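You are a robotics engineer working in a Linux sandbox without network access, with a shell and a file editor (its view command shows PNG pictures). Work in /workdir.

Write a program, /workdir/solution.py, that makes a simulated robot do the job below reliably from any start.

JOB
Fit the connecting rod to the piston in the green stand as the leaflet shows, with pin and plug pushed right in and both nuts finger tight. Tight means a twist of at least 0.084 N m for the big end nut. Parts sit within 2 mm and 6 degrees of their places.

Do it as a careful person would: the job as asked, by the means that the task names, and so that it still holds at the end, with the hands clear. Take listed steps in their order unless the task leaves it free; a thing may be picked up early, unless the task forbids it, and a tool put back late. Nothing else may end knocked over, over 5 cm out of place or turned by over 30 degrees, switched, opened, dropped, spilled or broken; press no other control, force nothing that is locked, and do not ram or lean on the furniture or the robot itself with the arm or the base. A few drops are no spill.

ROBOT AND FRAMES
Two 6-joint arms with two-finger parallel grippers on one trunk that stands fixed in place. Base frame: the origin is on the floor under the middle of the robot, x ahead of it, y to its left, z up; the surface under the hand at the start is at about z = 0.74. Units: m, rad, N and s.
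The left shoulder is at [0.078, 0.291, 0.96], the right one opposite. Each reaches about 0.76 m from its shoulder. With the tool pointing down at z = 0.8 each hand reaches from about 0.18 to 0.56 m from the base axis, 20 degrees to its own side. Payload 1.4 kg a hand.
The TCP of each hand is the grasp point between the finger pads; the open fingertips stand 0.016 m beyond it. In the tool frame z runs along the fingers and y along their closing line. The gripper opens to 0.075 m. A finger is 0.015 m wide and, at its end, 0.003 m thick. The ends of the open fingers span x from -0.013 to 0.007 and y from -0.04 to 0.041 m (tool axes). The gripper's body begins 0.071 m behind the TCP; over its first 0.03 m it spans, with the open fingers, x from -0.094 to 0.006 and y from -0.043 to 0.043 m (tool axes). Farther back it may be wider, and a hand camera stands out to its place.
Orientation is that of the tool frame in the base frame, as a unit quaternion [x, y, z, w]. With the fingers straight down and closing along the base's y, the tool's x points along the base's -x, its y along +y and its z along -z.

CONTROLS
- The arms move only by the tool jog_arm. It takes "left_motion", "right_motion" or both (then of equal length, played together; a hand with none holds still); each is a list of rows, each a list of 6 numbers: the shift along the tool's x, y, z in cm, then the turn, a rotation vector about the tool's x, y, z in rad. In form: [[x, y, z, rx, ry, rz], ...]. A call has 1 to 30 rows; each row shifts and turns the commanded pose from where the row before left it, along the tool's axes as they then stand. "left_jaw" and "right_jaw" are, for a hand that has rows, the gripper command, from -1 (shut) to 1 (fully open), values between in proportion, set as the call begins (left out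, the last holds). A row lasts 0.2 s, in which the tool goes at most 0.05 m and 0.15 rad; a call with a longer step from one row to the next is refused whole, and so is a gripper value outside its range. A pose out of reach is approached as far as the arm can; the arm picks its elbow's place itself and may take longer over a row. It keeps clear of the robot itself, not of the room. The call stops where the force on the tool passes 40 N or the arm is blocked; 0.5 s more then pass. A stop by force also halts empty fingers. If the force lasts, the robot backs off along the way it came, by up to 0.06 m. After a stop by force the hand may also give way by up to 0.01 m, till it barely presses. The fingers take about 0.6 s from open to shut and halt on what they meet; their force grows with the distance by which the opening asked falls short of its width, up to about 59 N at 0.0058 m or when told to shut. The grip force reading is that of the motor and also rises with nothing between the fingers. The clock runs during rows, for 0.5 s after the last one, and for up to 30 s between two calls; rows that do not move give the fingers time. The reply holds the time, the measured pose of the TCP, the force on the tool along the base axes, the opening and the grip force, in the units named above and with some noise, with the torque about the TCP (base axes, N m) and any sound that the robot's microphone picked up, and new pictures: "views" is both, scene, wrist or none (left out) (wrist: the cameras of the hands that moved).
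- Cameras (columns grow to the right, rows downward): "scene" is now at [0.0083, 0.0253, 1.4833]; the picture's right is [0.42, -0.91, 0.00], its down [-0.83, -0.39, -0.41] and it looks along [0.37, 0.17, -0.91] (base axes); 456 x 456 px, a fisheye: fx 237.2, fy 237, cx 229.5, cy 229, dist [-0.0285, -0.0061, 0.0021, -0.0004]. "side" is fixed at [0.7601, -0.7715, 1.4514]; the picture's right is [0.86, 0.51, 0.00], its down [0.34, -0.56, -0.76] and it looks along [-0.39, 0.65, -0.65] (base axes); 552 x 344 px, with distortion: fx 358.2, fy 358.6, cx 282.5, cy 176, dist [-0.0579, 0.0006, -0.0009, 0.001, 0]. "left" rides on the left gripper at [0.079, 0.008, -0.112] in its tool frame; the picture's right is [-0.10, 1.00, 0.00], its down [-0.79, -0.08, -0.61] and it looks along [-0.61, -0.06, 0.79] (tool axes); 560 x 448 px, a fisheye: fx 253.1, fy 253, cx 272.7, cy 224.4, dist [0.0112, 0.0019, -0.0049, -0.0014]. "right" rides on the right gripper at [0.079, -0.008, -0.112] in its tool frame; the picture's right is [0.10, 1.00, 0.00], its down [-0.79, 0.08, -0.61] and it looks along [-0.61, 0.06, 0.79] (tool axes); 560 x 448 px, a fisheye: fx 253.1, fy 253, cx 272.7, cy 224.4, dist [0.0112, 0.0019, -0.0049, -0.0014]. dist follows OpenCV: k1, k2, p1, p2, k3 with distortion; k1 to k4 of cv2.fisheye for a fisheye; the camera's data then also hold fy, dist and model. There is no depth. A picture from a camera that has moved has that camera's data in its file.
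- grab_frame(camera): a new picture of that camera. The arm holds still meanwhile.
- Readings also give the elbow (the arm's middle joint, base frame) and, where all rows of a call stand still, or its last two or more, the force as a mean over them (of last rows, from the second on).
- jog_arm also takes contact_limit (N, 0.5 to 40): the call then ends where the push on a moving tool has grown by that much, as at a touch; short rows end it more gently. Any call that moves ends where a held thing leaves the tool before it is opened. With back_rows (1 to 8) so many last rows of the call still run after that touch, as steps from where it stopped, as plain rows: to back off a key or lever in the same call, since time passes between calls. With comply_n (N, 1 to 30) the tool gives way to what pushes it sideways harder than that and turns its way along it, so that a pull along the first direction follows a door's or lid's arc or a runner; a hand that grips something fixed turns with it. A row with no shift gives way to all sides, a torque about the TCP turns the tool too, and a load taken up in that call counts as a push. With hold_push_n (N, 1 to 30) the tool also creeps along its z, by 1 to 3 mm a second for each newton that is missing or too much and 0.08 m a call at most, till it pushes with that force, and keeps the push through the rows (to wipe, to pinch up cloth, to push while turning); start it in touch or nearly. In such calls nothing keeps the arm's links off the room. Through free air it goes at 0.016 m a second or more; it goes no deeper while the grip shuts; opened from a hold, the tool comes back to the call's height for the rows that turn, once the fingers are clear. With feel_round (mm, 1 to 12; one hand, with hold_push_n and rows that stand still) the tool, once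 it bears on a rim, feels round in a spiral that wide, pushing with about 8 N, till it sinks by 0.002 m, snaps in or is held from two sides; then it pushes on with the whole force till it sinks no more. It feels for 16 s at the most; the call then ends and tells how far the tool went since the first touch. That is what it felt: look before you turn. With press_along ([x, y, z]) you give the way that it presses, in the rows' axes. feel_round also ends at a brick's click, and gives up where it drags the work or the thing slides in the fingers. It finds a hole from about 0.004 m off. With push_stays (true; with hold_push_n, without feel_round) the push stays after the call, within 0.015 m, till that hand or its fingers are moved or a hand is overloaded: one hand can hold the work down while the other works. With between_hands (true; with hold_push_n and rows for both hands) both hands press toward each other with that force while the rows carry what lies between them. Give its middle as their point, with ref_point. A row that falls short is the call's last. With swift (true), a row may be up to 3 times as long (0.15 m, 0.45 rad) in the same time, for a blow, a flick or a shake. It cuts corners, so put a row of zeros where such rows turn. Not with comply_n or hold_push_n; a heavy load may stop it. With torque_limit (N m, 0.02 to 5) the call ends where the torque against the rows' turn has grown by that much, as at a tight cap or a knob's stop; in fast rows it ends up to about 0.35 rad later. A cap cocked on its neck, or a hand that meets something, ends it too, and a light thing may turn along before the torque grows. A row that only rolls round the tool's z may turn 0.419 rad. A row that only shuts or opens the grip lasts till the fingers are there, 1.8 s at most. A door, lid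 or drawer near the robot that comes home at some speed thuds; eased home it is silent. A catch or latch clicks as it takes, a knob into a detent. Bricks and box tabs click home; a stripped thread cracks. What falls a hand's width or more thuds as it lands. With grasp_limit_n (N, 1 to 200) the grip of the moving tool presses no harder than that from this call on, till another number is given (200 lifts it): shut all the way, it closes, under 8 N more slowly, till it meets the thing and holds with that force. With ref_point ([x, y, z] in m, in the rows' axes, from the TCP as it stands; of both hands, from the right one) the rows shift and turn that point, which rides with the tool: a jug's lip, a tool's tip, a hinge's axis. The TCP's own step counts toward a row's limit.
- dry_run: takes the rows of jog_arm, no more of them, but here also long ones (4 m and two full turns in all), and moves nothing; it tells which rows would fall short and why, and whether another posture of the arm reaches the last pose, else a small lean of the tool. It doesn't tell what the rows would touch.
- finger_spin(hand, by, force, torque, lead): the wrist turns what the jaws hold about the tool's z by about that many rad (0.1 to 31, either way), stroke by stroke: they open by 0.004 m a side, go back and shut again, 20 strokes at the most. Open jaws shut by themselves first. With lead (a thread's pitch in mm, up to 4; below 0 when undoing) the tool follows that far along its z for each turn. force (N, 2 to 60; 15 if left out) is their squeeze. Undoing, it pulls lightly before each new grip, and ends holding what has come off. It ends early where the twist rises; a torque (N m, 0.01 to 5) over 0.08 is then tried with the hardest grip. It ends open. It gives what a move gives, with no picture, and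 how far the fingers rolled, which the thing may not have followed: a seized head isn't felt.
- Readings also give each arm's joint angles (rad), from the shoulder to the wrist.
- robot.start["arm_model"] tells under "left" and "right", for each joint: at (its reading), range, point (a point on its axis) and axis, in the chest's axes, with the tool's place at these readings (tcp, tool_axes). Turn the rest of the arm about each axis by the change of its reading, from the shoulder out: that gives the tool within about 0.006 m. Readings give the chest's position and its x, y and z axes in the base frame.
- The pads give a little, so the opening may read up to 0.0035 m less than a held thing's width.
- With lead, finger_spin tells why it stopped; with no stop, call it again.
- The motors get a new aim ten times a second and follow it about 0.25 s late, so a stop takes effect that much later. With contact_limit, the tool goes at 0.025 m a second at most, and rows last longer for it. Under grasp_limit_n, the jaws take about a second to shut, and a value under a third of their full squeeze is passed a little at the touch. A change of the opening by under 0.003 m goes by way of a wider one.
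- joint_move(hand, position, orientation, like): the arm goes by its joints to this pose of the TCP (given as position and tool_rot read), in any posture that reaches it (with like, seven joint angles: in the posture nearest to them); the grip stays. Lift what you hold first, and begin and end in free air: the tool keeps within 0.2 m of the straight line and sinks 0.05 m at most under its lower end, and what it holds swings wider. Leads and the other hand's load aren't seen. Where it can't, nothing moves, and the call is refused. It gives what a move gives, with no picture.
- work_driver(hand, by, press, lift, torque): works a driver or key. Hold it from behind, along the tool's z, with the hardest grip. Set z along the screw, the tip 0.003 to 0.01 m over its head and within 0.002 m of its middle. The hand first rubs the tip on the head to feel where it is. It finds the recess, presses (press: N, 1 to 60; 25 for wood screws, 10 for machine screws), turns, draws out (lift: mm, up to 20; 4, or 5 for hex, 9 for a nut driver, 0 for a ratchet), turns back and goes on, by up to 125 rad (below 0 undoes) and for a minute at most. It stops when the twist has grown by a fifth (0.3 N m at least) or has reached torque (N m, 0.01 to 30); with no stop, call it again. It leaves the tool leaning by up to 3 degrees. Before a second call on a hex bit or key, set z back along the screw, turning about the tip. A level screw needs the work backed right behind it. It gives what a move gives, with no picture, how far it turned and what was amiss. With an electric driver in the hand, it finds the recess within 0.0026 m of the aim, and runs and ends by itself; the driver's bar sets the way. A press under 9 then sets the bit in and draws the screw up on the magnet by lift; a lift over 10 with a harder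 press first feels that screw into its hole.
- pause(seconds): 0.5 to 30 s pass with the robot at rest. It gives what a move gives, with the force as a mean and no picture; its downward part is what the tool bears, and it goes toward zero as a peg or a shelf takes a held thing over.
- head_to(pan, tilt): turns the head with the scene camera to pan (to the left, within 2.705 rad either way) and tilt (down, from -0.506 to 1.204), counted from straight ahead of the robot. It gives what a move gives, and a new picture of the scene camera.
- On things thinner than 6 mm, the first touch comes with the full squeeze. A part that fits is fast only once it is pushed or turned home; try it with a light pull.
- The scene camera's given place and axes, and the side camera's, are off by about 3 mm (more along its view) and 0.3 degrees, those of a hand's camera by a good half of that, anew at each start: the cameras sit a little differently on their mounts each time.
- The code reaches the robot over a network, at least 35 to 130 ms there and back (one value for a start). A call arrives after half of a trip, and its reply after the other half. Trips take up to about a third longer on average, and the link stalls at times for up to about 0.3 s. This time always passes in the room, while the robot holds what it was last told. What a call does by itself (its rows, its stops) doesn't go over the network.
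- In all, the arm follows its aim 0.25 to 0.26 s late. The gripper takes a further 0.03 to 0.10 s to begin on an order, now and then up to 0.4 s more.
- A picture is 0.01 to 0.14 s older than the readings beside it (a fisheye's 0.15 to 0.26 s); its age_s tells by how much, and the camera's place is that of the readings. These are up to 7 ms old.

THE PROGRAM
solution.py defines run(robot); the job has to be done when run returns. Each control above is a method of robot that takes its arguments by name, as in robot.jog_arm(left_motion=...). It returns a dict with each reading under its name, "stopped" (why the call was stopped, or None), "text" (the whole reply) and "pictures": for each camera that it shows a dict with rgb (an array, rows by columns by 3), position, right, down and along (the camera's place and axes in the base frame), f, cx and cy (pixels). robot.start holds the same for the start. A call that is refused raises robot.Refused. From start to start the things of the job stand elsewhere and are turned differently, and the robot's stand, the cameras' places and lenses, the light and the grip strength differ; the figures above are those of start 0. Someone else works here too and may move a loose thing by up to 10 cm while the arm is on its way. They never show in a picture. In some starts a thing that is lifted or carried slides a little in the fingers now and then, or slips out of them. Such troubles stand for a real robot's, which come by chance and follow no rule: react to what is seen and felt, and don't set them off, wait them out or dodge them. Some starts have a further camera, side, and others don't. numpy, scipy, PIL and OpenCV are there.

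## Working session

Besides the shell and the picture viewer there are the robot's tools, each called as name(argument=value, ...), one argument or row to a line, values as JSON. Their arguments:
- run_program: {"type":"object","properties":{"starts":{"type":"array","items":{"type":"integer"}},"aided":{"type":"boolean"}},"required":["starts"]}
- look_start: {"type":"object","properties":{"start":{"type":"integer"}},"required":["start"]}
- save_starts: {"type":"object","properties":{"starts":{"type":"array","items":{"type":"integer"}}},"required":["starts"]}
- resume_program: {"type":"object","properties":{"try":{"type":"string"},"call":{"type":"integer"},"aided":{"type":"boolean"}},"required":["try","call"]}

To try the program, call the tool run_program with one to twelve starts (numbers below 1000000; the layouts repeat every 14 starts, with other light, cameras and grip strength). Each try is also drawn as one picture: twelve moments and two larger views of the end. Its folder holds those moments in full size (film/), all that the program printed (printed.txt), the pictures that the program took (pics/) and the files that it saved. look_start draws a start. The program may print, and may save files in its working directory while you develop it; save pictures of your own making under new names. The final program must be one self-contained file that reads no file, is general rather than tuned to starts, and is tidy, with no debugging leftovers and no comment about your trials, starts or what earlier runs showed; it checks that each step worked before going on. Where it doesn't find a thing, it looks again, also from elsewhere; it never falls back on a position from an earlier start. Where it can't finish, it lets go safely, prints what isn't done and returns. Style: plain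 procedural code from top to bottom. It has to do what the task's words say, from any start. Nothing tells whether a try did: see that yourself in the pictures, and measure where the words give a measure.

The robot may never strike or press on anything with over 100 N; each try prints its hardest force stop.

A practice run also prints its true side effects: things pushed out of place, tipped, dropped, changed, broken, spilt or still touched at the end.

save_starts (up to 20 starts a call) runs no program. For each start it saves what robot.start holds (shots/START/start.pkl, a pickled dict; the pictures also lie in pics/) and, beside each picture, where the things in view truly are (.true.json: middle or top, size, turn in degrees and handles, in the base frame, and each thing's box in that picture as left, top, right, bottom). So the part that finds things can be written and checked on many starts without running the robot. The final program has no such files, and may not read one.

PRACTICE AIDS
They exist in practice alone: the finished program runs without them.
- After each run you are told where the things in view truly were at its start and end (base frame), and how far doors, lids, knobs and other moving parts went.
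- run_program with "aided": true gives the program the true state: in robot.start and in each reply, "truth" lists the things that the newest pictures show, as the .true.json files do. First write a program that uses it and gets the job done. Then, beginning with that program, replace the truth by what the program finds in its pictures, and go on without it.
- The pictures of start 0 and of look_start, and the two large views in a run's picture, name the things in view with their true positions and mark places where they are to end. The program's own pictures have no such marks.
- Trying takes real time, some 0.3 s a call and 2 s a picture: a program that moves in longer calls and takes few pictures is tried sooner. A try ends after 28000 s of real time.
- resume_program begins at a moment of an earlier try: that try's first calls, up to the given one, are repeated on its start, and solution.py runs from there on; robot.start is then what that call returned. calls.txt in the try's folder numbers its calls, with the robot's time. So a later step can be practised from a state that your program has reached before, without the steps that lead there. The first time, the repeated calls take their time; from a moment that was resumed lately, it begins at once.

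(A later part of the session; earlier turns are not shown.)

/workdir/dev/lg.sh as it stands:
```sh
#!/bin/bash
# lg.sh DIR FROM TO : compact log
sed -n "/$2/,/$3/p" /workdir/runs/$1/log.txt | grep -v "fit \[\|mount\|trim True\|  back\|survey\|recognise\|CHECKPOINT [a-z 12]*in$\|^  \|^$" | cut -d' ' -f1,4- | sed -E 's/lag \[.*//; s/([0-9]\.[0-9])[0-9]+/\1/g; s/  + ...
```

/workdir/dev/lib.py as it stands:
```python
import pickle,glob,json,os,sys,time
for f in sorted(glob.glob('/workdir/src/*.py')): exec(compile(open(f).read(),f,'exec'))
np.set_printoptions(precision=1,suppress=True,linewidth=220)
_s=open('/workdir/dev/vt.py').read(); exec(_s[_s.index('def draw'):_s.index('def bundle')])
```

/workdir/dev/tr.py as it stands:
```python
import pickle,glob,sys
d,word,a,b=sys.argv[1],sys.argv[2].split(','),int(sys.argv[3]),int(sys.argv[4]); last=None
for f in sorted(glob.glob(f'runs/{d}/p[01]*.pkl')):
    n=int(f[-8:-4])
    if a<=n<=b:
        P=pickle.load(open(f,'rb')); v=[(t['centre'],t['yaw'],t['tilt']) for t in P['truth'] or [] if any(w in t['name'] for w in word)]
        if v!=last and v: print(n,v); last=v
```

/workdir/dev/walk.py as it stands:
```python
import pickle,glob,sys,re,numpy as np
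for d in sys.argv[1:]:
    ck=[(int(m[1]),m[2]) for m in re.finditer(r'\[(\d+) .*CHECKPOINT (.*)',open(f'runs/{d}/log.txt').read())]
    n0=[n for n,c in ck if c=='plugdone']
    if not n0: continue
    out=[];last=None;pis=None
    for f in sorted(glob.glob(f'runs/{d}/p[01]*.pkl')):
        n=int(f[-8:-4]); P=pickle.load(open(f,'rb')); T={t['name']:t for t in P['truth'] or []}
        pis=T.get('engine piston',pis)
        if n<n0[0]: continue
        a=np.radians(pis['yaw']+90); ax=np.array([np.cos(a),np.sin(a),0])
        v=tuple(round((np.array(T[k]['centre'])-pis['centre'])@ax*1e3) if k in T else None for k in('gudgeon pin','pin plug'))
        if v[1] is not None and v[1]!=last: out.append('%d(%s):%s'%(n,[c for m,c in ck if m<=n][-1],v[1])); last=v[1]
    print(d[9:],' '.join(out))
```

```bash
cd /workdir; grep -c NOTE runs/040_start*/log.txt; grep NOTE runs/040_start*/log.txt | cut -c1-200; cat src/50_arm.py
```

```text
runs/040_start112/log.txt:0
runs/040_start113/log.txt:0
runs/040_start114/log.txt:0
runs/040_start115/log.txt:0
runs/040_start116/log.txt:1
runs/040_start118/log.txt:1
runs/040_start119/log.txt:1
runs/040_start121/log.txt:0
runs/040_start122/log.txt:1
runs/040_start123/log.txt:1
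runs/040_start124/log.txt:1
runs/040_start125/log.txt:0
runs/040_start116/log.txt:[349 661s 880s] NOTE jog_arm stopped in row 28 (left hand): the held thing left the tool; the commanded pose is now the measured one heard: thud | stopped in row 28 (left han
runs/040_start118/log.txt:[436 906s 1360s] NOTE joint_move stopped (right hand): the held thing left the tool; the commanded pose is now the measured one stopped (right hand): the held thing left the 
runs/040_start119/log.txt:[370 692s 995s] NOTE jog_arm None heard: thud, thud
runs/040_start122/log.txt:[124 248s 351s] NOTE jog_arm stopped in row 8 (right hand): the held thing left the tool; the commanded pose is now the measured one stopped in row 8 (right hand): the held t
runs/040_start123/log.txt:[321 603s 821s] NOTE jog_arm stopped in row 4 (left hand): the force on the tool passed its limit at 40 N (the readings are from after the stop); the commanded pose is now th
runs/040_start124/log.txt:[490 1139s 1914s] NOTE jog_arm stopped in row 26 (right hand): the held thing left the tool; the commanded pose is now the measured one stopped in row 26 (right hand): the he
# ---------------------------------------------------------------- the arms' geometry

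# What an arm's joint angles may be off by, as usual value and spread: per joint a part that wanders as it turns,
# an offset, a scale and an offset that shows only in its play; then a nudge of the hand and one of the whole arm.
ERROR_MEAN = np.r_[np.zeros(13), 2, 2.5, np.zeros(21)] * 1e-3
ERROR_SPREAD = np.r_[0.5, 0.4, 0.6, 1, 1, 1, 20, 20, 20, 35, 35, 45, [2] * 6, [0.7] * 6,
                     [1.5] * 3, [4] * 3, [7] * 3, [20] * 3] * 1e-3

# Per joint: N m for each rad that the motor trails its command, rad of flex for each N m, rad of play, rad by which
# it comes to rest to either side of its aim, and rad by which it sinks during a long move.
STIFFNESS = np.array([80, 80, 80, 10, 10, 10])
FLEX = np.array([1.3, 0.9, 0.5, 4, 3, 2]) * 1e-3
PLAY = np.array([2.4, 2.4, 2.4, 3, 2.8, 1.6]) * 1e-3
JITTER = np.array([4, 3, 5, 4, 3, 4]) * 1e-3
SAG = np.array([0, 3, 3, 0, 0, 0]) * 1e-3
MOTORS = [0, 1, 3, 4, 5, 6]
WEIGHT = dict(rod=3.0, cap=1.4)


def make_arm(start, hand):
    """Link lengths and joint limits, with the joints counted alike on both arms."""
    model = start["arm_model"][hand]
    point = np.array(model["point"])[MOTORS] + start["chest position"]
    axis = np.array(model["axis"])[MOTORS]
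    tool = pose(square(np.array(model["tool_axes"]).T), np.add(model["tcp"], start["chest position"]))
    wrist = point[4] + axis[4] * ((point[5] - point[4]) @ axis[4])
    arm = dict(hand=hand, base=np.r_[point[0, :2], point[1, 2]], wrist=apply(inv(tool), wrist),
               links=[norm((point[1] - point[0])[:2]), norm(point[2] - point[1]), norm(point[3] - point[2]),
                      norm(wrist - point[3])], limits=np.zeros((6, 2)))
    q = ideal_joints(arm, tool)[0]
    sense = np.sign((skeleton(arm, q)[2] * axis).sum(1))
    room = np.array(model["range"])[MOTORS] - np.array(model["at"])[MOTORS, None]
    arm["limits"] = np.sort(q[:, None] + sense[:, None] * room, axis=1)
    arm["limits"][2, 0] = 0.2
    arm.update(q=q, sense=sense, zeros=[], error=ERROR_MEAN.copy(), friction=np.zeros((2, 6)), holds=None,
               command=read_pose(start, hand))
    return arm


def skeleton(arm, q):
    """Tool poses as read, joint places and joint axes, for joint angles of any leading shape."""
    q = np.asarray(q)[..., None]
    out = np.cos(q[..., 0, :]) * EX + np.sin(q[..., 0, :]) * EY
    side = np.cross(EZ, out)
    places = [arm["base"] + 0 * out, arm["base"] + arm["links"][0] * out]
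    for i in (1, 2, 3):
        pitch = q[..., 1:i + 1, :].sum(-2)
        link = np.sin(pitch) * out + np.cos(pitch) * EZ
        places.append(places[-1] + arm["links"][i] * link)
    under = np.cross(side, link)
    z = np.cos(q[..., 4, :]) * link - np.sin(q[..., 4, :]) * side
    x = np.cos(q[..., 5, :]) * under + np.sin(q[..., 5, :]) * np.cross(z, under)
    R = np.stack([x, np.cross(z, x), z], -1)
    return (pose(R, places[-1] - R @ arm["wrist"]), np.stack(places + places[-1:], -2),
            np.stack([EZ + 0 * out, side, side, side, under, z], -2))


def ideal_joints(arm, T):
    """Joint angles for tool poses as read, and the angle to spare at the nearest limit (below 0: out of reach)."""
    inset, upper, fore, last = arm["links"]
    wrist = T[..., :3, 3] + T[..., :3, :3] @ arm["wrist"] - arm["base"]
    out = unit(wrist * [1, 1, 0])
    side = np.cross(EZ, out)
    x, z = T[..., :3, 0], T[..., :3, 2]
    swing = np.arcsin(np.clip(-(z * side).sum(-1), -1, 1))
    pitch = np.pi - np.arctan2((z * out).sum(-1), -z[..., 2])
    under = np.cos(pitch)[..., None] * out - np.sin(pitch)[..., None] * EZ
    roll = np.arctan2((x * np.cross(z, under)).sum(-1), (x * under).sum(-1))
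    r = norm(wrist[..., :2]) - inset - last * np.sin(pitch)
    h = wrist[..., 2] - last * np.cos(pitch)
    stretch = (r * r + h * h - upper ** 2 - fore ** 2) / (2 * upper * fore)
    elbow = np.arccos(np.clip(stretch, -1, 1))
    lift = np.arctan2(r, h) - np.arctan2(fore * np.sin(elbow), upper + fore * np.cos(elbow))
    q = np.stack([np.arctan2(out[..., 1], out[..., 0]), lift, elbow, pitch - lift - elbow, swing, roll], -1)
    return q, np.minimum(q - arm["limits"][:, 0], arm["limits"][:, 1] - q).min(-1)


def statics(arm, q):
    """The tool's pose as read, how each joint nudges it, and the torque of the arm's weight on each joint."""
    T, places, axes = skeleton(arm, q)
    rates = np.concatenate([np.cross(axes, T[..., None, :3, 3] - places), axes], -1).swapaxes(-1, -2)
    grip = T[..., None, :3, :] @ [-0.04, 0, -0.08, 1]
    centres = np.concatenate([(places[..., :5, :] + places[..., 1:, :]) / 2, grip], -2)
    borne = np.triu(np.ones((6, 6))) * [0, 14.7, 9.8, 4.4, 3.4, 5.9]
    moment = borne @ centres - borne.sum(1)[:, None] * places
    return T, rates, (np.cross(moment, -EZ) * axes).sum(-1)


def error_rates(arm, q):
    """The ideal tool pose, and how each of the arm's errors nudges the true one away from it."""
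    T, rates, _ = statics(arm, q)
    factors = [np.ones(6), np.ones(6), q - [0, 0.8, 1.2, 0.5, 0, 0], arm["slack"]]
    return T, np.concatenate([*(rates * f[..., None, :] for f in factors), both(T[..., :3, :3]),
                              carried(T[..., :3, 3] - arm["base"])], -1)


def tool_at(arm, q=None):
    """The true pose of the tool, now or at other joint angles."""
    T, rates = error_rates(arm, arm["q"] if q is None else q)
    return nudge(T, rates @ arm["error"])


def joints_for(arm, T):
    """The joint angles at which the tool truly has these poses, and the angle to spare."""
    q, spare = ideal_joints(arm, T)
    for _ in range(3):
        q, spare = ideal_joints(arm, nudge(T, -error_rates(arm, q)[1] @ arm["error"]))
    return q, spare


def windup(arm, q, lag):
    """How far motors that trail their commands by a lag run ahead of their joints, and how slack their gears are."""
    torque = STIFFNESS * lag - 1.3 * statics(arm, q)[2]
    taken = np.tanh(torque / 0.2)
    return FLEX * torque + PLAY * taken, 1 - taken ** 2


def command_for(arm, q, way, torque=0.0):
    """The tool pose to command for joint angles, allowing for the friction of each joint's way, load and torque."""
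    _, rates, weight = statics(arm, q)
    band = np.array([5, 6, 10, 10, 9.5, 10.5]) + np.array([0, 1.8, 0.9, 6.4, 10, 0]) * np.abs(weight)
    band = band + np.where(way > 0, *arm["friction"])
    torque = torque + WEIGHT.get(arm["holds"], 0) * rates[..., 2, :]
    lag = (band * way + [0, -1.5, -2.5, 0, 0, 0]) * 1e-3 + (torque + 0.12 * np.abs(torque) * way) / STIFFNESS
    return skeleton(arm, np.clip(q + lag + windup(arm, q, lag)[0], *(arm["limits"] + [0.01, -0.01]).T))[0]
```

```bash
cd /workdir; for d in runs/040_start* runs/034_start*; do n=$(grep -m1 "CHECKPOINT shellin" $d/log.txt | sed 's/\[\([0-9]*\).*/\1/'); [ -n "$n" ] && echo $d $(awk -v n=$n '$1>=n-3 && $1<=n-1 {printf "(%s %s %s g%s F %s %s %s) ", $5,$6,$7,$26,$30,$31,$32}' $d/trace.txt); done; grep -B6 -A12 NOTE runs/040_start124/log.txt | cut -c1-200
```

```text
runs/040_start112 (-9.7 1.3 154.0 g38.6 F -1 2 -0) (-10.0 3.1 154.0 g52.8 F -1 1 -0) (-38.8 1.8 176.6 g52.8 F -1 1 0)
runs/040_start113 (-10.9 -1.0 156.1 g38.4 F -1 0 -1) (-12.0 2.3 156.4 g52.4 F -1 0 2) (-40.7 4.2 176.2 g52.4 F 0 0 0)
runs/040_start114 (-11.3 -0.8 155.3 g38.9 F -2 0 -1) (-11.4 -1.5 155.4 g52.5 F 0 -0 -0) (-37.5 -0.8 172.7 g52.5 F 0 0 -0)
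runs/040_start115 (-10.0 -0.5 155.0 g38.7 F 0 -1 1) (-11.2 -1.6 154.3 g52.8 F -0 0 -0) (-40.9 -0.6 173.5 g52.8 F -1 0 0)
runs/040_start116 (-12.5 0.5 154.2 g38.7 F 0 1 1) (-11.8 1.3 154.2 g52.7 F -0 0 0) (-41.2 -1.5 173.6 g52.7 F 0 -1 0)
runs/040_start118 (-9.1 -1.0 154.1 g38.9 F -2 -1 -1) (-9.7 -2.7 153.8 g52.8 F -1 -1 -1) (-39.0 -3.6 174.0 g52.8 F -1 -0 -1)
runs/040_start119 (-9.6 -0.5 155.3 g38.8 F -3 1 -2) (-11.1 -2.7 154.9 g52.8 F -2 1 -1) (-37.0 -0.0 173.9 g52.8 F 2 1 0)
runs/040_start121 (-10.8 -0.3 153.4 g38.7 F -1 0 -1) (-11.1 -2.2 153.4 g49.0 F -1 0 -1) (-11.0 -2.2 154.3 g49.0 F 16 -4 -12)
runs/040_start122 (-9.1 -0.9 153.1 g38.6 F -3 -2 -1) (-9.6 -2.2 153.5 g52.8 F -3 -2 -1) (-38.2 -0.9 177.7 g52.8 F 1 2 1)
runs/040_start123 (-11.0 -0.5 152.6 g38.7 F -2 1 -1) (-10.9 -0.5 152.8 g49.0 F -2 2 -1) (-10.8 -0.9 154.0 g49.0 F 15 -5 -10)
runs/040_start124 (-10.9 0.2 153.9 g38.7 F -2 2 -0) (-10.6 2.5 154.1 g52.6 F -0 0 -0) (-40.3 3.9 170.8 g52.6 F -0 0 -0)
runs/040_start125 (-10.5 -0.8 154.6 g38.7 F -3 -2 -1) (-10.5 -0.5 154.9 g52.7 F -2 -1 -1) (-36.6 1.3 172.5 g52.7 F 2 1 0)
runs/034_start100 (-10.9 0.6 156.2 g38.6 F -0 1 -1) (-10.9 0.3 156.6 g52.7 F -1 1 -0) (-38.3 0.8 176.1 g52.7 F 0 -0 -0)
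runs/034_start101 (-10.7 -0.5 154.0 g38.6 F -2 -1 -2) (-10.6 -1.9 154.1 g52.8 F -1 -0 -0) (-37.7 -2.0 172.5 g52.8 F -0 0 -1)
runs/034_start102 (-11.6 0.7 152.4 g38.7 F -1 0 1) (-11.2 0.2 152.8 g49.0 F -2 1 0) (-12.5 -0.5 153.5 g49.0 F 13 6 -10)
runs/034_start103 (-8.1 -1.8 154.1 g38.7 F -2 -1 -1) (-9.2 -3.1 154.4 g52.8 F -2 -2 -1) (-38.1 -2.7 173.2 g52.8 F -1 -1 -1)
runs/034_start105 (-8.5 0.6 154.4 g38.8 F -2 -0 -1) (-10.5 0.1 153.6 g49.1 F -2 1 1) (-10.5 0.5 154.2 g49.1 F 16 -3 -12)
runs/034_start106 (-12.4 -0.2 153.6 g38.6 F -1 1 -1) (-12.6 -0.5 153.9 g52.6 F -1 1 -0) (-41.2 1.7 175.7 g52.6 F -0 1 -0)
runs/034_start107 (-9.7 0.3 155.2 g38.7 F 2 -0 -1) (-10.7 3.1 153.8 g52.8 F 1 -0 -0) (-39.5 1.8 174.8 g52.8 F -0 0 0)
runs/034_start108 (-11.6 -0.9 154.5 g38.8 F -3 -2 -1) (-11.3 -1.2 154.7 g52.8 F -2 -1 -1) (-38.1 1.1 173.7 g52.8 F -0 0 1)
runs/034_start109 (-11.6 -1.5 154.4 g38.9 F -3 1 -1) (-11.3 -1.3 154.5 g52.9 F -2 1 -1) (-40.5 -0.4 173.6 g52.9 F -1 0 -0)
runs/034_start111 (-10.6 -0.0 155.0 g38.6 F -2 -2 -1) (-12.2 2.9 154.8 g52.7 F -1 -1 -1) (-39.9 0.5 173.3 g52.7 F 2 2 0)
runs/034_start98 (-9.6 0.1 154.6 g38.7 F -2 2 -1) (-11.9 -4.3 155.1 g52.8 F 0 -0 -0) (-40.5 -5.6 172.9 g52.8 F 1 -0 -0)
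runs/034_start99 (-10.0 0.3 153.4 g38.5 F -2 1 -1) (-10.9 1.3 153.9 g52.5 F -2 1 1) (-40.0 2.0 167.3 g52.5 F -1 0 -0)
[484 1114s 1861s]   stroke [12.2] [-1.   0.5 -1.1  5.7  2.2  6.9]
[486 1120s 1873s]   back [-1.3  0.1 -0.3 -0.6  6.4 -4.7] [ 1.4  3.3 -0. ]
[486 1120s 1873s]   trim True 0 [-1.3  0.1 -0.3]
[487 1126s 1889s]   stroke [12.2] [-0.8  0.9 -0.4  4.7 -0.1 10.3]
[489 1132s 1899s]   back [-0.1 -0.7 -0.6 -1.2  0.6 -3.9] [1.5 3.8 0.4]
[489 1132s 1899s]   trim True 0 [-0.1 -0.7 -0.6]
[490 1139s 1914s] NOTE jog_arm stopped in row 26 (right hand): the held thing left the tool; the commanded pose is now the measured one stopped in row 26 (right hand): the held thing left the tool; th
[491 1140s 1914s]   stroke [0.] [-22.   10.6 -14.6 -55.6  84.9  67.5]
[493 1146s 1926s]   back [ 2.8  3.6 -1.4 -0.1  2.7 -6.5] [-0.5  1.3  1.3]
[494 1146s 1928s]   fit ['stand'] 0.59 [ 0.3  0.9  0.4  1.3 -2.2  1.7]
[494 1146s 1928s]   fit ['stand'] 0.74 [ 0.7  0.7  2.6 -0.2 -4.2 -2.5]
[494 1146s 1928s]   fit ['nut'] 0.65 [ 1.3  1.3 -1.2 18.9 13.6 73.4]
[494 1146s 1928s] in_work nut 2 True [1.2 0.4 1. ] [1.1 0.8 4.2] [([0.57, 0.026, 0.921], 102.0, 0), ([0.57, -0.026, 0.921], 92.0, 0)]
[496 1148s 1930s]   trim True 2 [-0.9 -1.1 -1.5]
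[500 1156s 1948s]   stroke [13.9 13.3 12.1 13.1] [ -2.1  -1.5   3.7  -8.1 -16.   22.4]
[502 1160s 1954s]   back [ 0.9  1.2  1.7  1.5 -1.8 -4.8] [-1.2  0.4  0.1]
[503 1160s 1957s]   fit ['stand'] 0.62 [ 0.8  0.1  0.2  0.3 -2.5 -0.3]
[503 1160s 1957s]   fit ['stand'] 0.75 [ 1.2  0.2  2.6  1.1 -4.8 -3. ]
[503 1160s 1957s]   fit ['nut'] 0.51 [  1.6  -0.    0.3   6.9   8.4 -12.3]
```

View /workdir/v/a.png

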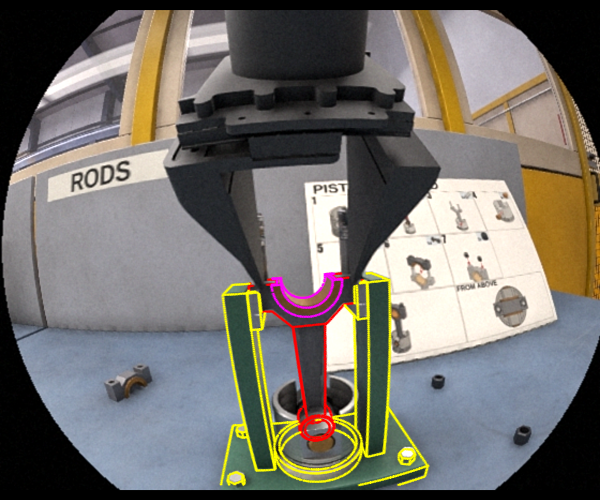

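```bash
cd /workdir; W=110 dev/lg.sh 040_start122 "CHECKPOINT roddone" "CHECKPOINT plugdone" | cut -c1-260 | head -90; grep "CHECKPOINT.*done" runs/040_start122/log.txt
```

```text
[95 CHECKPOINT roddone
[97 plan pin right 0.7 None 0.7
[108 shut 18.3 [-0.4 0.5 0.1] ;[113 shut 18.3 [ 0.3 0.9 -0.8] ;[121 shut 14.8 [ 0.6 -0.1 -1.6] ;[122 grasp pin right 14.8 [-0.6 0. 1.6]
[124 NOTE jog_arm stopped in row 8 (right hand): the held thing left the tool; the commanded pose is now the m
[125 SLIPPED pin
[131 plan pin right 1.2 None 1.1
[142 plan pin right 1.2 None 1.2
[152 shut 14.8 [ 0.7 -0.1 -0.2] ;[153 grasp pin right 14.8 [-0.7 0. 0.2]
[159 near [-54.1 0.8 -3.1] [-0.1 0.5 0.3] 
[167 enter 0 0 [-46.6 -0.6 -0. ]
 0.5 0 [-2.9 0.9 0.9] ; 0.5 0 [-1.8 1.1 0.9] ; 1.5 0 [1.4 0.2 1.6] ; 1 0 [-9.9 0.4 0.2] ; 1 0 [-2.4 0.2 -0.1] ; 1 0 [ 0.1 1.3 -0.1] ; 0.5 0 [0.8 2.7 2.8] ;[185 CHECKPOINT pindone
[187 plan plug right 0.4 None 0.4
[195 shut 14.5 [-0.8 -0.2 -0.2] ;[196 grasp plug right 14.5 [0.8 0. 0.2]
[197 CHECKPOINT plug
[202 near [-21. -0.5 1.1] [ 0.1 -0. -0.2] 
[204 enter 0 0 [-17.9 -0.7 -0.6]
 0.5 0 [1.1 2.8 3.3] ;[211 enter 0 0 [-8.7 -0.6 -0.9]
 0.5 0 [-0.7 1. 1. ] ; 1.5 0 [-0.3 1.1 0.8] ; 1.5 0.7 [ 1.2 -1.1 0.7] ; 1 0 [-0.5 0.7 -0.2] ; 1 0 [-0.4 0.6 -0.7] ; 3 0 [-0.5 0.7 -0.6] ; 3 0.7 [-0.1 0.6 -0.3] ; 1 0 [-1.3 0.5 -0.3] ; 4 0 [-1. 0.8 -0.9] ; 8 0.7 [-0.6 0.7 -1. ] ;[233 in_work plug True [0.3 0. 0
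[233 copper 0.8
[233 CHECKPOINT plugdone
[95 202s 295s] CHECKPOINT roddone
[185 366s 497s] CHECKPOINT pindone
[233 447s 609s] CHECKPOINT plugdone
[273 520s 705s] CHECKPOINT shelldone
[334 635s 848s] CHECKPOINT capdone
[615 1225s 1782s] CHECKPOINT nut 1done
[859 1770s 2626s] CHECKPOINT nut 2done
[879 1802s 2661s] CHECKPOINT plugdone
```

```bash
cd /workdir; for d in runs/040_start*; do echo -n "$d: "; sed -n '/CHECKPOINT cal/,$p' $d/log.txt | grep "enter\|CHECKPOINT.*done\|SLIP\| grasp " | awk '{ if ($4=="enter") printf "e"; else if ($4=="grasp") printf "g"; else if ($4=="SLIPPED") printf "!"; else printf " %s%s(%s) ", $5,$6, substr($1,2)} END {print ""}' | sed 's/done//g'; done; cat dev/nut.sh; python3 dev/walk.py $(cd runs; ls -d 040_*)
```

```text
runs/040_start112: ggee rod(105) ge pin(153) gee plug(201) ge shell(230) ge cap(263) ge nut1(389) ge nut2(519)  plug(537) 
runs/040_start113: ggeee rod(112) ge pin(171) gee plug(227) ge shell(254) ge cap(291) ge nut1(415) gge nut2(556)  plug(579) 
runs/040_start114: ggee rod(102) ge pin(153) gee plug(212) gge shell(264) ge cap(299) ge nut1(408) ge nut2(531)  plug(559) 
runs/040_start115: ggee rod(101) ge pin(156) gee plug(214) ge shell(242) ge cap(275) ge nut1(391) gee nut2(517)  plug(531) 
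runs/040_start116: gee rod(88) ge pin(133) geeeeee plug(289) gge shell(336) g!gge cap(402) ge nut1(529) gge nut2(694)  plug(711) 
runs/040_start118: ggee rod(110) ge pin(155) gee plug(213) ge shell(241) ge cap(278) ge nut1(414) !ge nut2(567)  plug(586) 
runs/040_start119: ggee rod(101) ge pin(156) gee plug(214) geee shell(277) ge cap(309) ggee
runs/040_start121: ggee rod(106) gge pin(181) gee plug(238) ge shell(268) ge cap(298) ge nut1(418) geee nut2(543)  plug(562) 
runs/040_start122: gee rod(95) g!ge pin(185) gee plug(233) ge shell(273) gge cap(334) ge nut1(615) ge nut2(859)  plug(879) 
runs/040_start123: ggee rod(104) gege pin(212) gee plug(266) gge shell(320) gge cap(374) ge nut1(501) ge nut2(637)  plug(656) 
runs/040_start124: ggee rod(103) ge pin(148) gee plug(219) ge shell(247) ge cap(274) ge nut1(398) ge nut2(504)  plug(523) 
runs/040_start125: ggee rod(100) ge pin(159) gee plug(236) ge shell(285) ge cap(320) ge nut1(447) ge nut2(583)  plug(610) 
#!/bin/bash
for d in "$@"; do echo -n "${d#*start}: "; grep " stroke \|in_work nut\|NOTE\|nut [12]done\|trim False" $d/log.txt | sed -n '/in_work nut/,$p' | cut -d' ' -f4- | sed -E 's/  +/ /g; s/ ?stroke (\[[^]]*\]).*/\1/; s/in_work nut . ([TF])[a-z]* \[ ?[^ ]+ [^ ]+ ([^] ]+).*/(\1 \2)/; s/NOTE.*left the tool.*/OFF/; s/CHECKPOINT//; s/trim False.*/tF/; s/1([1-4])\./\1./g' | cut -c1-70 | tr -d '\n'; echo; done
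112 201(plugdone):-19 295(nut 1):-20 312(nut 1):-19 388(nut 1):-21 418(nut 2):-20 467(nut 2):-21 489(nut 2):-20 522(nut 2done):-21 537(plugdone):-19
113 227(plugdone):-20 291(capdone):-19 338(nut 1):-20 414(nut 1):-21 495(nut 2):-20 534(nut 2):-21 559(nut 2done):-22 579(plugdone):-19
114 212(plugdone):-19 360(nut 1):-20 501(nut 2):-21 559(plugdone):-20
115 214(plugdone):-20 275(capdone):-19 305(nut 1):-20 432(nut 2):-19 448(nut 2):-20
116 289(plugdone):-20 473(nut 1):-21 629(nut 2):-22 693(nut 2):-23 711(plugdone):-20
118 213(plugdone):-19 318(nut 1):-20 337(nut 1):-19 385(nut 1):-20 489(nut 2):-21 518(nut 2):-20 566(nut 2):-21 570(nut 2done):-20
119 214(plugdone):-19 265(shell):-20 369(nut 1):-19 375(nut 1):-20 449(nut 1):-19
121 238(plugdone):-19 298(capdone):-20 349(nut 1):-19 438(nut 2):-20 481(nut 2):-19 494(nut 2):-20 507(nut 2):-19 562(plugdone):-20
122 233(plugdone):-19 379(nut 1):-20 396(nut 1):-19 531(nut 1):-20 567(nut 1):-19 592(nut 1):-20 665(nut 2):-19 678(nut 2):-20 691(nut 2):-19 717(nut 2):-20 730(nut 2):-19 756(nut 2):-20 782(nut 2):-19 858(nut 2):-20
123 266(plugdone):-19 449(nut 1):-20 500(nut 1):-21 504(nut 1done):-20 545(nut 2):-21 560(nut 2):-20 586(nut 2):-21 636(nut 2):-22 656(plugdone):-19
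124 219(plugdone):-19 335(nut 1):-20 348(nut 1):-19 397(nut 1):-20 494(nut 2):-21 503(nut 2):-20 507(nut 2done):-21 523(plugdone):-20
125 236(plugdone):-20 320(capdone):-19 418(nut 1):-20 507(nut 2):-19 522(nut 2):-20 551(nut 2):-21 610(plugdone):-20
```

```bash
cd /workdir; dev/nut.sh runs/040_start*; grep strokes runs/040_start122/log.txt
```

```text
112: (T 7.6)[2.5][2.5][2.5][2.5](T 5.8)[2.5][2.2][2.5][2.5](T 4.2)[2.5][2.5][2.2][2.2](T 2.7)[2.2][2.2][2.2][2.2 2.2 2.2 2.2 2.2 2.2 2.2 2.2 2.2](T 0.8)[2.2 2.2 2.2 2.2 2.2 2.2 2.2 2.2 2.2][2.2 2.2 2.2 2.2 2.2 2.2 2.2 2.2 2.2][2.2 2.2 2.5 3.9](T 0.7) nut 1done(T 8.8)[2.5][2.5][2.5][2.5](T 6.4)[2.5][2.5][2.2][2.5](T 4.6)[2.5][2.2][2.2][2.5](T 2.9)[2.5][2.2][2.2][2.2 2.2 2.2 2.2 2.2 2.2 2.2 2.2 2.2](T 1.1)[2.2 2.2 2.2 2.2 2.2 2.2 2.2 2.2 2.2][2.2 2.2 2.2 2.2 2.2 2.2 2.2 2.2 2.2][2.2 2.2 2.5 3.5](T 0.1) nut 2done
113: (T 7.9)[2.6][2.2][2.2][2.2](T 6.2)[2.6][2.2][2.6][2.2](T 4.6)[2.2][2.2][2.2][2.2](T 2.9)[2.2][2.2][2.2][2.2 2.2 2.2 2.2 2.2 2.2 2.2 2.2 2.2](T 1.2)[2.2 2.2 2.2 2.2 2.2 2.2 2.2 2.2 2.2][2.2 2.2 2.2 2.2 2.2 2.2 2.2 2.2 2.2][2.2 2.2 2.6 3.6](T 0.3) nut 1done(T 8.7)[2.2][2.2][2.2][2.6](F 7.1)[2.2][2.2][2.2][2.2](F 5.4)[2.2][2.2][2.2][2.2](F 3.7)[2.2][2.2][2.2][2.2](F 2.1)[2.2][2.2 2.2 2.2 2.2 2.2 2.2 2.2 2.2 2.2][2.2 2.2 2.2 3.3](T 0.6) nut 2done
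114: (T 8.2)[2.6][2.6][2.6][2.2](T 6.5)[2.6][2.2][2.6][2.6](T 4.9)[2.6][2.2][2.2][2.2](T 3.3)[2.2][2.2][2.2][2.2](T 2.1)[2.2][2.2 2.2 2.2 2.2 2.2 2.2 2.2 2.2 2.2][2.2 2.2 2.6 3.7](T 0.) nut 1done(T 8.2)[2.2][2.6][2.6][2.6](T 6.7)[2.2][2.6][2.6][2.6](T 4.8)[2.2][2.6][2.2][2.2](T 3.3)[2.2][2.6][2.6][2.2](T 1.2)[2.2 2.2 2.2 2.2 2.2 2.2 2.2 2.2 2.2][2.2 2.2 2.2 2.2 2.2 2.2 2.2 2.2 2.2][2.2 2.2 2.6 3.7](T 0.1) nut 2done
115: (T 8.)[2.6][2.3][2.3][2.3](T 6.4)[2.3][2.3][2.3][2.3](T 4.9)[2.3][2.3][2.3][2.3](T 3.1)[2.3][2.3][2.3][2.3](T 1.3)[2.3 2.3 2.3 2.3 2.3 2.3 2.3 2.3 2.3][2.3 2. 2. 2. 2. 2. 2. 2. 2.3][2.3 2.3 2.9 3.8](T 0.8) nut 1done(T 7.9)[2.3][2.3][2.3][2.3](T 6.4)[2.3][2.3][2.3][2.3](T 4.6)[2.3][2.3][2.3][2.3](T 3.2)[2.3][2.3][2.3][2.3](T 1.1)[2.3 2.3 2.3 2.3 2.3 2.3 2.3 2.3 2.3][2.3 2.3 2.3 2.3 2.3 2.3 2.3 2.3 2.3][2. 2.3 2.6 3.5](T 0.5) nut 2done
116: (T 8.1)[2.4][2.4][2.4][2.4](T 6.4)[2.4][2.4][2.4][2.4](T 4.9)[2.2][2.2][2.2][2.2](T 3.1)[2.2][2.2][2.2][2.2](T 1.5)[2.2 2.2 2.2 2.2 2.2 2.2 2.2 2.2 2.2][2.2 2.2 2.2 2.2 2.2 2.2 2.2 2.2 2.2][2.2 2.2 2.2 3. ](T 0.5) nut 1done tF tF(T 8.)[2.4][2.4][2.4][2.4](T 6.4)[2.4][2.4][2.4][2.4](T 4.7)[2.4][2.2][2.2][2.2](T 2.9)[2.2][2.2][2.2][2.4 2.4 2.4 2.4 2.2 2.4 2.4 2.4 2.2](T 1.2)[2.2 2.2 2.2 2.2 2.2 2.2 2.2 2.2 2.2][2.2 2.2 2.2 2.2 2.2 2.2 2.2 2.2 2.2][2.2 2.2 2.2 2.6 3.7](T 0.5) nut 2done
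118: (T 7.8)[2.5][2.5][2.2][2.5](T 6.2)[2.2][2.5][2.2][2.5](T 4.5)[2.2][2.2][2.2][2.2](T 2.9)[2.2][2.2][2.2][2.2 2.2 2.2 2.2 2.2 2.2 2.2 2.2 2.2](T 1.2)[2.2 2.2 2.2 2.2 2.2 2.2 2.2 2.2 2.2][2.2 2.2 2.2 2.2 2.2 2.2 2.2 2.2 2.2][2.2 2.2 3. ](T 0.4) nut 1done tFOFF(T 8.2)[2.5][2.5][2.5][2.5](T 6.5)[2.5][2.5][2.5][2.5](T 4.4)[2.5][2.2][2.5][2.2](T 2.9)[2.2][2.2][2.2][2.2](T 0.9)[2. 2. 2. 2. 2. 2. 2. 2. 2.][2. 2. 2. 2. 2. 2. 2. 2.2 2.2][2.2 2.2 2.5 3.4](T -0.) nut 2done
119: (F 8.2)[6.8](F 7.8)[6.8](F 7.8)(F -0.)[6.8](F 0.)[6.8](F 0.)(F 0.)[6.8](F 0.)[6.8](F 0.)(F 0.)[6.8](F 0.)[6.8](F 0.)
121: (T 8.1)[2.4][2.4][2.4][2.4](T 6.6)[2.4][2.4][2.1][2.4](T 5.)[2.1][2.1][2.1][2.1](T 3.4)[2.1][2.1][2.1][2.1](T 1.6)[2.1 2.1 2.1 2.1 2.1 2.1 2.1 2.1 2.1][2.1 2.1 2.1 2.1 2.1 2.1 2.1 2.1 2.1][2.1 2.4 2.4 3.6](T 0.8) nut 1done(T 8.2)[2.4][2.4][2.4][2.4](T 6.6)[2.4][2.4][2.4][2.4](T 5.)[2.4][2.1][2.1][2.1](T 3.)[2.4][2.1][2.1][2.1](T 1.8)[2.1][2.4 2.4 2.4 2.4 2.4 2.4 2.4 2.4 2.4][2.1 2.1 2.1 2.4 3.6](T 0.6) nut 2done
122: (T 8.1)[3.9][3.9][2.5][4.2](T 7.6)[3.9][2.5][4.2][3.9](T 7.1)[2.5][3.9][4.2][2.5](T 6.6)[3.9][3.9][2.5][3.9](T 5.9)[3.9] tF[2.2][3.9][3.9](T 5.1)[2.2][3.9][3.9][2.5](T 4.8)[4.2][3.9][2.2][3.9](T 4.4)[3.9][2.5][3.9][3.9](T 3.6)[2.5][3.9][3.9][2.2](T 3.2)[3.9][3.9][2.2][3.9](T 2.6)[3.9][2.2][3.9][3.9](T 1.7)[2.2 2.2 2.2][3.9 3.9 3.9 3.9 3.9][3.9 3.9 3.9][2.2 2.2 2.2](T 1.5)[3.9 3.9 3.9 3.9 3.9][3.9 3.9 3.9][2.2 2.2 2.2][3.9 3.9 3.9 3.9 3.9](T 1.3)[3.9 3.9 3.9][2.2 2.2 2.2][3.9 3.9 2.8 2.2 2.8][2.8 3.9](T 0.4) nut 1done(T 8.2)[3.9][3.9][2.5][3.9](T 7.8)[3.9][2.5][3.9][4.2](T 7.2)[2.5][4.2][3.9][2.2](T 6.7)[4.2][3.9][2.5][3.9](T 6.)[3.9][2.2][3.9][3.9](T 5.6)[2.2][3.9][3.9][2.5](T 5.)[3.9][3.9][2.2][3.9](T 4.5)[3.9][2.2][3.9][3.9](T 3.7)[2.2][3.9][3.9][2.2](T 3.3)[3.9][3.9][2.2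][3.9](T 2.9)[3.9][2.2][3.9][3.9](T 2.7)[2.2][3.9][3.9][2.2](T 1.8)[3.9][3.9 3.9 3.9][2.2 2.2 2.2][3.9 3.9 3.9 3.9 3.9](T 1.1)[3.9 3.9 3.9][2.2 2.2 2.2][3.9 3.9 2.2 2.2 2.5][2.8 3.6](T 0.4) nut 2done
123: (T 7.5)[2.4][2.4][2.4][2.4](T 5.7)[2.4][2.4][2.4][2.2](T 4.2)[2.2][2.3][2.3][2.2](T 2.6)[2.2][2.2][2.2][2.2 2.2 2.2 2.2 2.2 2.2 2.2 2.2 2.2](T 0.8)[2.2 2.2 2.2 2.2 2.2 2.2 2.2 2.2 2.3][2.2 2.2 2.2 2.2 2.2 2.2 2.2 2.2 2.3][2.2 2.3 2.7 3.7](T 0.1) nut 1done tF(T 7.8)[2.4][2.4][2.2][2.4](T 5.9)[2.4][2.4][2.2][2.4](T 4.2)[2.3][2.2][2.4][2.2](T 2.5)[2.2][2.2][2.2][2.2 2.2 2.2 2.2 2.2 2.2 2.2 2.2 2.2](T 1.)[2.2 2.2 2.2 2.2 2.2 2.2 2.2 2.2 2.2][2.2 2.2 2.2 2.2 2.2 2.2 2.2 2.2 2.3][2.2 2.2 2.4 3.3](T 1.) nut 2done
124: (T 7.7)[2.5][2.3][2.5][2.5](T 5.9)[2.3][2.3][2.3][2.3](T 4.3)[2.3][2.3][2.3][2.3](T 2.8)[2.2][2.2][2.3][2.2 2.2 2.2 2.2 2.2 2.2 2.2 2.3 2.2](T 0.9)[2.2 2.2 2.2 2.2 2.2 2.2 2.2 2.2 2.2][2.2 2.2 2.2 2.2 2.2 2.2 2.2 2.2 2.2][2.3 2.3 3. ](T 0.5) nut 1done(T 8.1)[2.5][2.5][2.5][2.5](T 8.5)[2.5][2.3][2.3][2.3](T 5.2)[2.2][2.3][2.3][2.3](T 3.2)[2.3][2.3][2.2][2.2](T 3.4)[2.2][2.2]OFF[0.](T 1.)[3.9 3.3 2.1 3.1](F 0.8) nut 2done
125: (T 7.8)[2.5][2.4][2.3][2.4](T 6.1)[2.4][2.4][2.4][2.3](T 4.2)[2.2][2.2][2.2][2.2](T 2.9)[2.2][2.2][2.2][2.2 2.2 2.2 2.2 2.2 2.2 2.2 2.2 2.2](T 1.1)[2.2 2.2 2.2 2.2 2.2 2.2 2.2 2.2 2.2][2.2 2.2 2.2 2.2 2.2 2.2 2.2 2.2 2.2][2.2 2.3 2.9](T 0.6) nut 1done(T 7.7)[2.4][2.4][2.3][2.4](F 6.)[2.4][2.4][2.4][2.2](T 4.4)[2.2][2.2][2.4][2.2](T 2.4)[2.2][2.2][2.2 2.2 2.2 2.2 2.2 2.2 2.2 2.2 2.2][2.2 2.2 2.2 2.2 2.2 2.2 2.2 2.2 2.2](T 0.7)[2.1 2.1 2.1 2.1 2.1 2.2 2.2 2.2 2.2][2.2 2.2 2.2 2.2 2.2 2.2 2.2 2.2 2.2][2.2 2.2 2.4 3.4](T 0.7) nut 2done
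[376 699s 918s] strokes left 60 56 0.27099022162845177
[376 699s 918s] strokes left 60 62 0.5478619949993588
[376 699s 918s] strokes left 60 68 0.7353432073445152
[376 699s 918s] strokes right 60 50 0.16464607445627638
[376 699s 918s] strokes right 60 56 0.4942649650948286
[376 699s 918s] strokes right 60 62 0.7047325762170713
[376 699s 918s] strokes right 60 68 0.8648389504478
[642 1268s 1836s] strokes left 60 62 0.14354049526589663
[642 1268s 1836s] strokes left 60 68 0.4521090840381536
[642 1268s 1836s] strokes right 60 50 0.44798023586925434
[642 1268s 1836s] strokes right 60 56 0.6795833201228745
[642 1268s 1836s] strokes right 60 62 0.8564958986245064
[642 1268s 1836s] strokes right 60 68 0.8863139173853429
```

```bash
cd /workdir; W=110 dev/lg.sh 040_start116 "CHECKPOINT pindone" "CHECKPOINT plugdone" | cut -c1-260; echo; W=110 dev/lg.sh 040_start123 "CHECKPOINT roddone" "CHECKPOINT pindone" | cut -c1-360; echo;  W=110 dev/lg.sh 040_start119 "CHECKPOINT plugdone" "CHECKPOINT shelldone" | cut -c1-260; echo; W=110 dev/lg.sh 040_start121 "CHECKPOINT nut 1done" "strokes" | cut -c1-260
```

```text
[133 CHECKPOINT pindone
[136 plan plug left 1.1 None 1.1
[144 shut 0.7 [-0.9 -0.5 -0.3] ;[148 plan plug left 1.0 None 1.0
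[159 shut 18.5 [-0.1 -0.6 -0.2] ;[169 shut 18.4 [ 0.7 0.4 -0.9] ;[176 shut 0.0 [ 1.7 2.4 -1.6] ;[189 plan plug left 0.3 None 0.2
[199 shut 14.2 [ 0.8 -0.7 -0.4] ;[200 grasp plug left 14.2 [-0.8 0. 0.4]
[201 CHECKPOINT plug
[206 near [-21.6 -2.4 0.3] [-0.1 -0.2 0.1] 
[210 enter 0 0 [-16.9 0.6 -1. ]
 0.5 0 [2.6 1.9 0.9] ;[216 enter 0 0 [-9.8 -0.1 0.5]
 0.5 0 [-2.9 -0.1 1.1] ; 1.5 0 [-2.3 -0.6 0.4] ; 1.5 0.7 [-2.3 -0.6 0.5] ;[225 enter 2 0 [-10.1 -0.9 2.4]
 0.5 0 [-2.1 -0.2 0.3] ; 1.5 0 [-2. 0. 0.2] ; 1.5 0.7 [-1.7 -0.2 0.1] ;[239 trim False 9 [-1.6 -2.6 -2.2]
[239 enter -2 0 [-16.7 -0.8 -4.2]
 0.5 0 [-10.3 -0.8 -2.4] ; 1.5 0 [-10.2 -0.4 -2.4] ; 1.5 0.7 [-10.1 -0.6 -2.2] ;[257 enter 0 2 [-9.9 2.9 -0.6]
 0.5 0 [-2.9 0.7 -0.6] ; 1.5 0 [-3. 0.5 -0.6] ; 1.5 0.7 [-3.2 0.2 -0.4] ;[268 enter 0 -2 [-10.3 -1.3 -0.4]
 0.5 0 [-3. 0.9 0.4] ; 1.5 0 [-2.4 1.2 0.8] ; 1.5 0.7 [3.4 2. 3.4] ; 1 0 [-0.3 0.4 2.7] ; 1 0 [-1.1 -0.1 1.2] ; 4 0 [-0.5 -0.4 1.7] ; 8 0.7 [ 0.5 -0.2 3.1] ;[289 in_work plug True [ 0.6 -0. 0. ] [ 0.1 -0. 0.1] [([0.5, 0.2, 0.7], 137.0, 89)]
[289 copper 0.7
[289 CHECKPOINT plugdone

[104 CHECKPOINT roddone
[106 plan pin right 0.6 None 0.6
[120 shut 14.9 [0.6 1.1 0.4] ;[121 grasp pin right 14.9 [-0.6 0. -0.4]
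[127 near [-53.7 1.7 -1.2] [0.1 0.4 0.4] 
[136 enter 0 0 [-46.8 -0.7 -0.7]
 0.5 0 [-0.9 1.1 -1. ] ; 0.5 0 [-0.8 0.9 -1.3] ; 1.5 0 [-0.9 0.9 -1.5] ; 2.5 0 [-0.7 0.9 -1.6] ; 2 1 [-0.2 0.4 -1.7] ; 1 0 [-18.5 1.3 -3.1] ; 2.5 0 [-17.7 1.4 -2.4] ; 4 1 [-17.5 1.1 -2.4] ; 6 1.5 [-16.2 1.3 0.3] ;[155 plan pin right 1.3 None 1.3
[169 shut 18.4 [0.1 0.4 0.3] ;[176 shut 14.9 [-0.5 -1.1 -1. ] ;[177 grasp pin right 14.7 [0.5 0. 1.]
[183 near [-53.9 -1.2 -2.5] [-0.3 0.7 0.4] 
[192 enter 0 0 [-45.4 0.3 0.8]
 0.5 0 [0.9 0.7 1. ] ; 1 0 [-11.3 0.3 -0.5] ; 1 0 [-10. 1. -0.1] ; 2.5 0 [-5.8 0.3 -0.3] ; 2.5 0 [-4. 1.1 -0.1] ; 2.5 0 [-0.5 0.3 0.3] ; 2.5 0 [-0.5 0.3 0.1] ; 4 1 [2.8 0.1 1.3] ; 0.5 0 [-0.3 1.3 3.2] ;[212 CHECKPOINT pindone

[214 CHECKPOINT plugdone
[217 plan shell left 0.4 None 0.3
[228 shut 38.8 [0.1 0.8 0.1] ;[229 grasp shell left 38.8 [-0.1 0. -0.1]
[230 CHECKPOINT shell
[235 near [ 1.2 0.1 22.6] [-0.1 0.4 0. ] 
[244 trim False 9 [ 1.3 -0.7 9.2]
[245 enter 0 0 [ 1.6 -1. 23.7]
 0.3 0 [ 1.4 -0.7 14.6] ; 1 0.7 [-6.4 -0.4 4.7] ; 1 0.7 [-3.6 -1.3 3.4] ;[259 trim False 9 [-0.9 -1. 0.8]
[260 enter 2 0 [ 1.8 -1.3 15.3]
 0.3 0 [-0.6 -1.5 6.7] ; 1 0.7 [-4.4 -2.1 2.1] ; 1 0.7 [-3.3 -2.6 1.5] ;[271 enter -2 0 [-2.5 -0.1 10.8]
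 0.3 0 [1. 0.1 1.6] ; 1 0.7 [ 0.9 -1.5 0.7] ;[277 in_work shell True [-0. 0.1 0.4] [ 2.6 0.7 -0.2] [([0.6, 0.1, 0.8], 90.0, 3)]
[277 CHECKPOINT shelldone

[418 CHECKPOINT nut 1done
[421 plan nut 2 right 0.8 None 0.7
[431 shut 12.1 [-0.3 -1. -0.2] ;[432 grasp nut 2 right 12.1 [0.3 0. 0.2]
[433 CHECKPOINT nut 2
[438 near [ 0.6 1.8 20.8] [0.1 0.2 0.3] 
[442 enter 0 0 [ 1.2 -0.3 20.9]
 0.5 0 [ 3.7 2.4 10.9] ; 1.5 0 [ 4.6 2.5 10.4] ; 2.5 0 [ 4.6 2.3 10.1] ; 2 1 [ 2.9 0.4 10. ] ;[450 enter 2 0 [ 2.1 -1.1 17.7]
 0.5 0 [5. 3.4 8. ] ; 1.5 0 [4.5 4. 8.2] ; 2.5 0 [2.3 7.5 8.2] ; 2 1 [1.3 3.5 8.1] ;[459 enter -2 0 [-1. 0.7 9. ]
s left 120 50 0.2
```

```bash
cd /workdir; sed -n '/CHECKPOINT pindone/,/grasp plug/p' runs/040_start116/log.txt | cut -c1-150; python3 dev/tr.py 040_start116 plug,block 130 200; awk '$1>=139 && $1<=146' runs/040_start116/trace.txt; python3 dev/pv.py 040_start116 136 138 141 148 150 153 names=plug,block zoom=plug m=45 size=420x420 cols=3 sight=plug >/dev/null
```

```text
[133 260s 384s] CHECKPOINT pindone
[136 270s 396s] recognise block 1 0.95539236
[136 270s 396s]   fit ['block'] 0.92 [ 0.   0.1  0.7 -2.2 -4.   0.3]
[136 270s 396s]   fit ['plug'] 0.80 [ 0.1 -0.1 -0.6  0.6 -0.4  3.8]
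[136 270s 396s] plan plug left 1.1 None 1.1363189963645044
[138 278s 403s]   fit ['plug'] 0.49 [ 0.5  0.5  0.6 -1.7  0.6  4.6]
[138 278s 403s]   fit ['plug'] 0.74 [ 2.6  3.9 -2.4  1.3 -0.8 -0.5]
[141 282s 409s]   fit ['plug'] 0.82 [ 0.3  0.8 -0.7  0.5  0.  -0.6]
[142 284s 410s]   trim True 0 [ 0.8 -0.1  0.6]
[143 286s 412s]   trim True 0 [ 0.9 -0.3  0.7]
[144 288s 413s]   shut 0.7 [-0.9 -0.5 -0.3]
[148 297s 422s] recognise block 1 0.94462925
[148 297s 422s]   fit ['block'] 0.91 [-0.1 -0.1  1.4 -2.7  1.3 -0. ]
[148 297s 422s]   fit ['plug'] 0.70 [ 2.7  4.6 -0.3 -0.3  0.3 -6.9]
[148 297s 422s] plan plug left 1.0 None 1.0365098202566896
[150 302s 429s]   fit ['plug'] 0.64 [-0.2 -1.7 -1.6 -2.6  0.2  2.1]
[153 305s 434s]   fit ['plug'] 0.80 [-0.1 -0.3  0.9 -0.6 -0.  -0.1]
[157 311s 439s]   trim True 3 [ 0.6 -0.8 -0.1]
[158 312s 440s]   trim True 0 [ 0.5 -0.8  0. ]
[159 315s 442s]   shut 18.5 [-0.1 -0.6 -0.2]
[167 324s 451s]   trim True 7 [-0.6  0.1 -0.6]
[168 325s 452s]   trim True 0 [-0.6 -0.1 -0.5]
[169 328s 454s]   shut 18.4 [ 0.7  0.4 -0.9]
[171 330s 457s]   trim True 1 [-0.4 -0.9 -0.4]
[175 335s 460s]   trim True 3 [-0.8 -0.1 -0.1]
[176 338s 463s]   shut 0.0 [ 1.7  2.4 -1.6]
[180 345s 472s] recognise block 1 0.90160304
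[180 345s 472s]   fit ['block'] 0.86 [-0.2 -0.1  1.3 -0.3 -1.6  0.2]
[180 345s 472s]   fit ['plug'] 0.39 [ 0.8  0.3 -0.8  0.2 -0.2 -0.7]
[180 345s 472s]   fit ['plug'] 0.37 [ 0.8  0.3 -1.5  0.3 -0.3 -0.5]
[183 360s 487s] recognise block 1 0.8178356
[183 360s 487s]   fit ['block'] 0.73 [ 0.2 -1.   1.4  0.3  5.5  2.3]
[183 360s 487s]   fit ['plug'] 0.48 [ 2.  -1.1 -0.  -1.   0.5 -7.2]
[183 360s 487s]   fit ['plug'] 0.48 [ 2.  -1.  -0.2 -1.3  0.4 -4. ]
[187 377s 502s]   fit ['block'] 0.91 [ 0.  -2.2  0.8 -5.2 -3.1  1.9]
[187 377s 504s]   fit ['plug'] 0.52 [ 0.5  1.9 -0.  -0.   0.  15. ]
[187 377s 504s]   fit ['plug'] 0.54 [  0.5   1.5   0.7  -0.    0.  -25.2]
[187 377s 505s]   fit ['plug'] 0.56 [ 0.7  1.3  0.3  0.   0.  32.3]
[187 377s 505s] recognise plug 2 0.8423409
[187 377s 505s]   fit ['plug'] 0.79 [  0.2   0.8  -1.4  -0.5  12.9 -11.8]
[189 382s 510s]   fit ['block'] 0.92 [-0.5  0.   0.3  3.6 -4.   0.1]
[189 382s 512s]   fit ['plug'] 0.43 [-0.3  1.1  0.9  0.   0.  -3.4]
[189 382s 512s]   fit ['plug'] 0.43 [-0.5  1.2  1.   0.   0.  62.3]
[189 382s 512s]   fit ['plug'] 0.44 [ -1.3   0.9  -0.7  -0.   -0.  -46. ]
[189 382s 512s] recognise plug 2 0.8228075
[189 382s 512s]   fit ['plug'] 0.80 [ 0.1 -0.2 -2.   0.9 33.2 13.7]
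[189 382s 512s] plan plug left 0.3 None 0.2896883237790773
[191 390s 521s]   fit ['plug'] 0.79 [ 1.9  0.4 -0.6 -0.1  2.3 -6.3]
[194 393s 526s]   fit ['plug'] 0.78 [ 0.2 -0.4 -0.3 -0.2  1.5  2.4]
[197 398s 530s]   trim True 2 [-0.5  0.1  0.1]
[198 400s 531s]   trim True 0 [-0.9 -0.7 -0. ]
[199 402s 533s]   shut 14.200000000000001 [ 0.8 -0.7 -0.4]
[200 405s 536s] grasp plug left 14.200000000000001 [-0.8  0.   0.4  0.   0.   0. ]
136 [([0.461, 0.062, 0.758], -33.0, 90), ([0.464, 0.059, 0.747], -33.0, 0)]
148 [([0.463, 0.066, 0.758], -37.0, 90), ([0.464, 0.059, 0.747], -33.0, 0)]
180 [([0.455, 0.091, 0.757], 114.0, 73), ([0.463, 0.06, 0.747], -34.0, 0)]
139 j9 l tip -214.9 -84.9 40.7 | dq -75 148 15 -80 14 -104 | e 3 -12 7 -5 0 1 | g 32.0 0 | F -1 2 -0
140 j0 l tip -213.0 -85.0 41.9 | dq 4 -0 -5 4 0 2 | e 0 -12 11 -9 -0 -0 | g 32.0 0 | F 0 -1 -0
142 j10 l tip -211.6 -83.6 16.8 | dq 3 33 41 -78 0 -2 | e -1 -2 -7 3 -1 1 | g 32.0 0 | F 0 1 -1
143 j2 l tip -212.3 -83.8 16.9 | dq -0 -0 -0 -0 -0 0 | e 0 -1 -2 0 0 -0 | g 32.0 0 | F -0 1 1
144 j5 l tip -212.0 -83.4 17.1 | dq 0 -0 -0 2 -0 -0 | e -0 -1 -2 -2 0 -0 | g 0.7 0 | F -0 -0 -0
145 j6 l tip -212.2 -83.5 17.1 | dq -0 0 -0 -0 0 -0 | e 0 -2 -2 0 -0 0 | g 32.8 0 | F -0 1 -0
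146 j7 l tip -213.1 -85.8 49.7 | dq -1 -53 -35 81 -0 2 | e 1 -3 3 -4 -0 -1 | g 32.8 0 | F -1 1 -1
```

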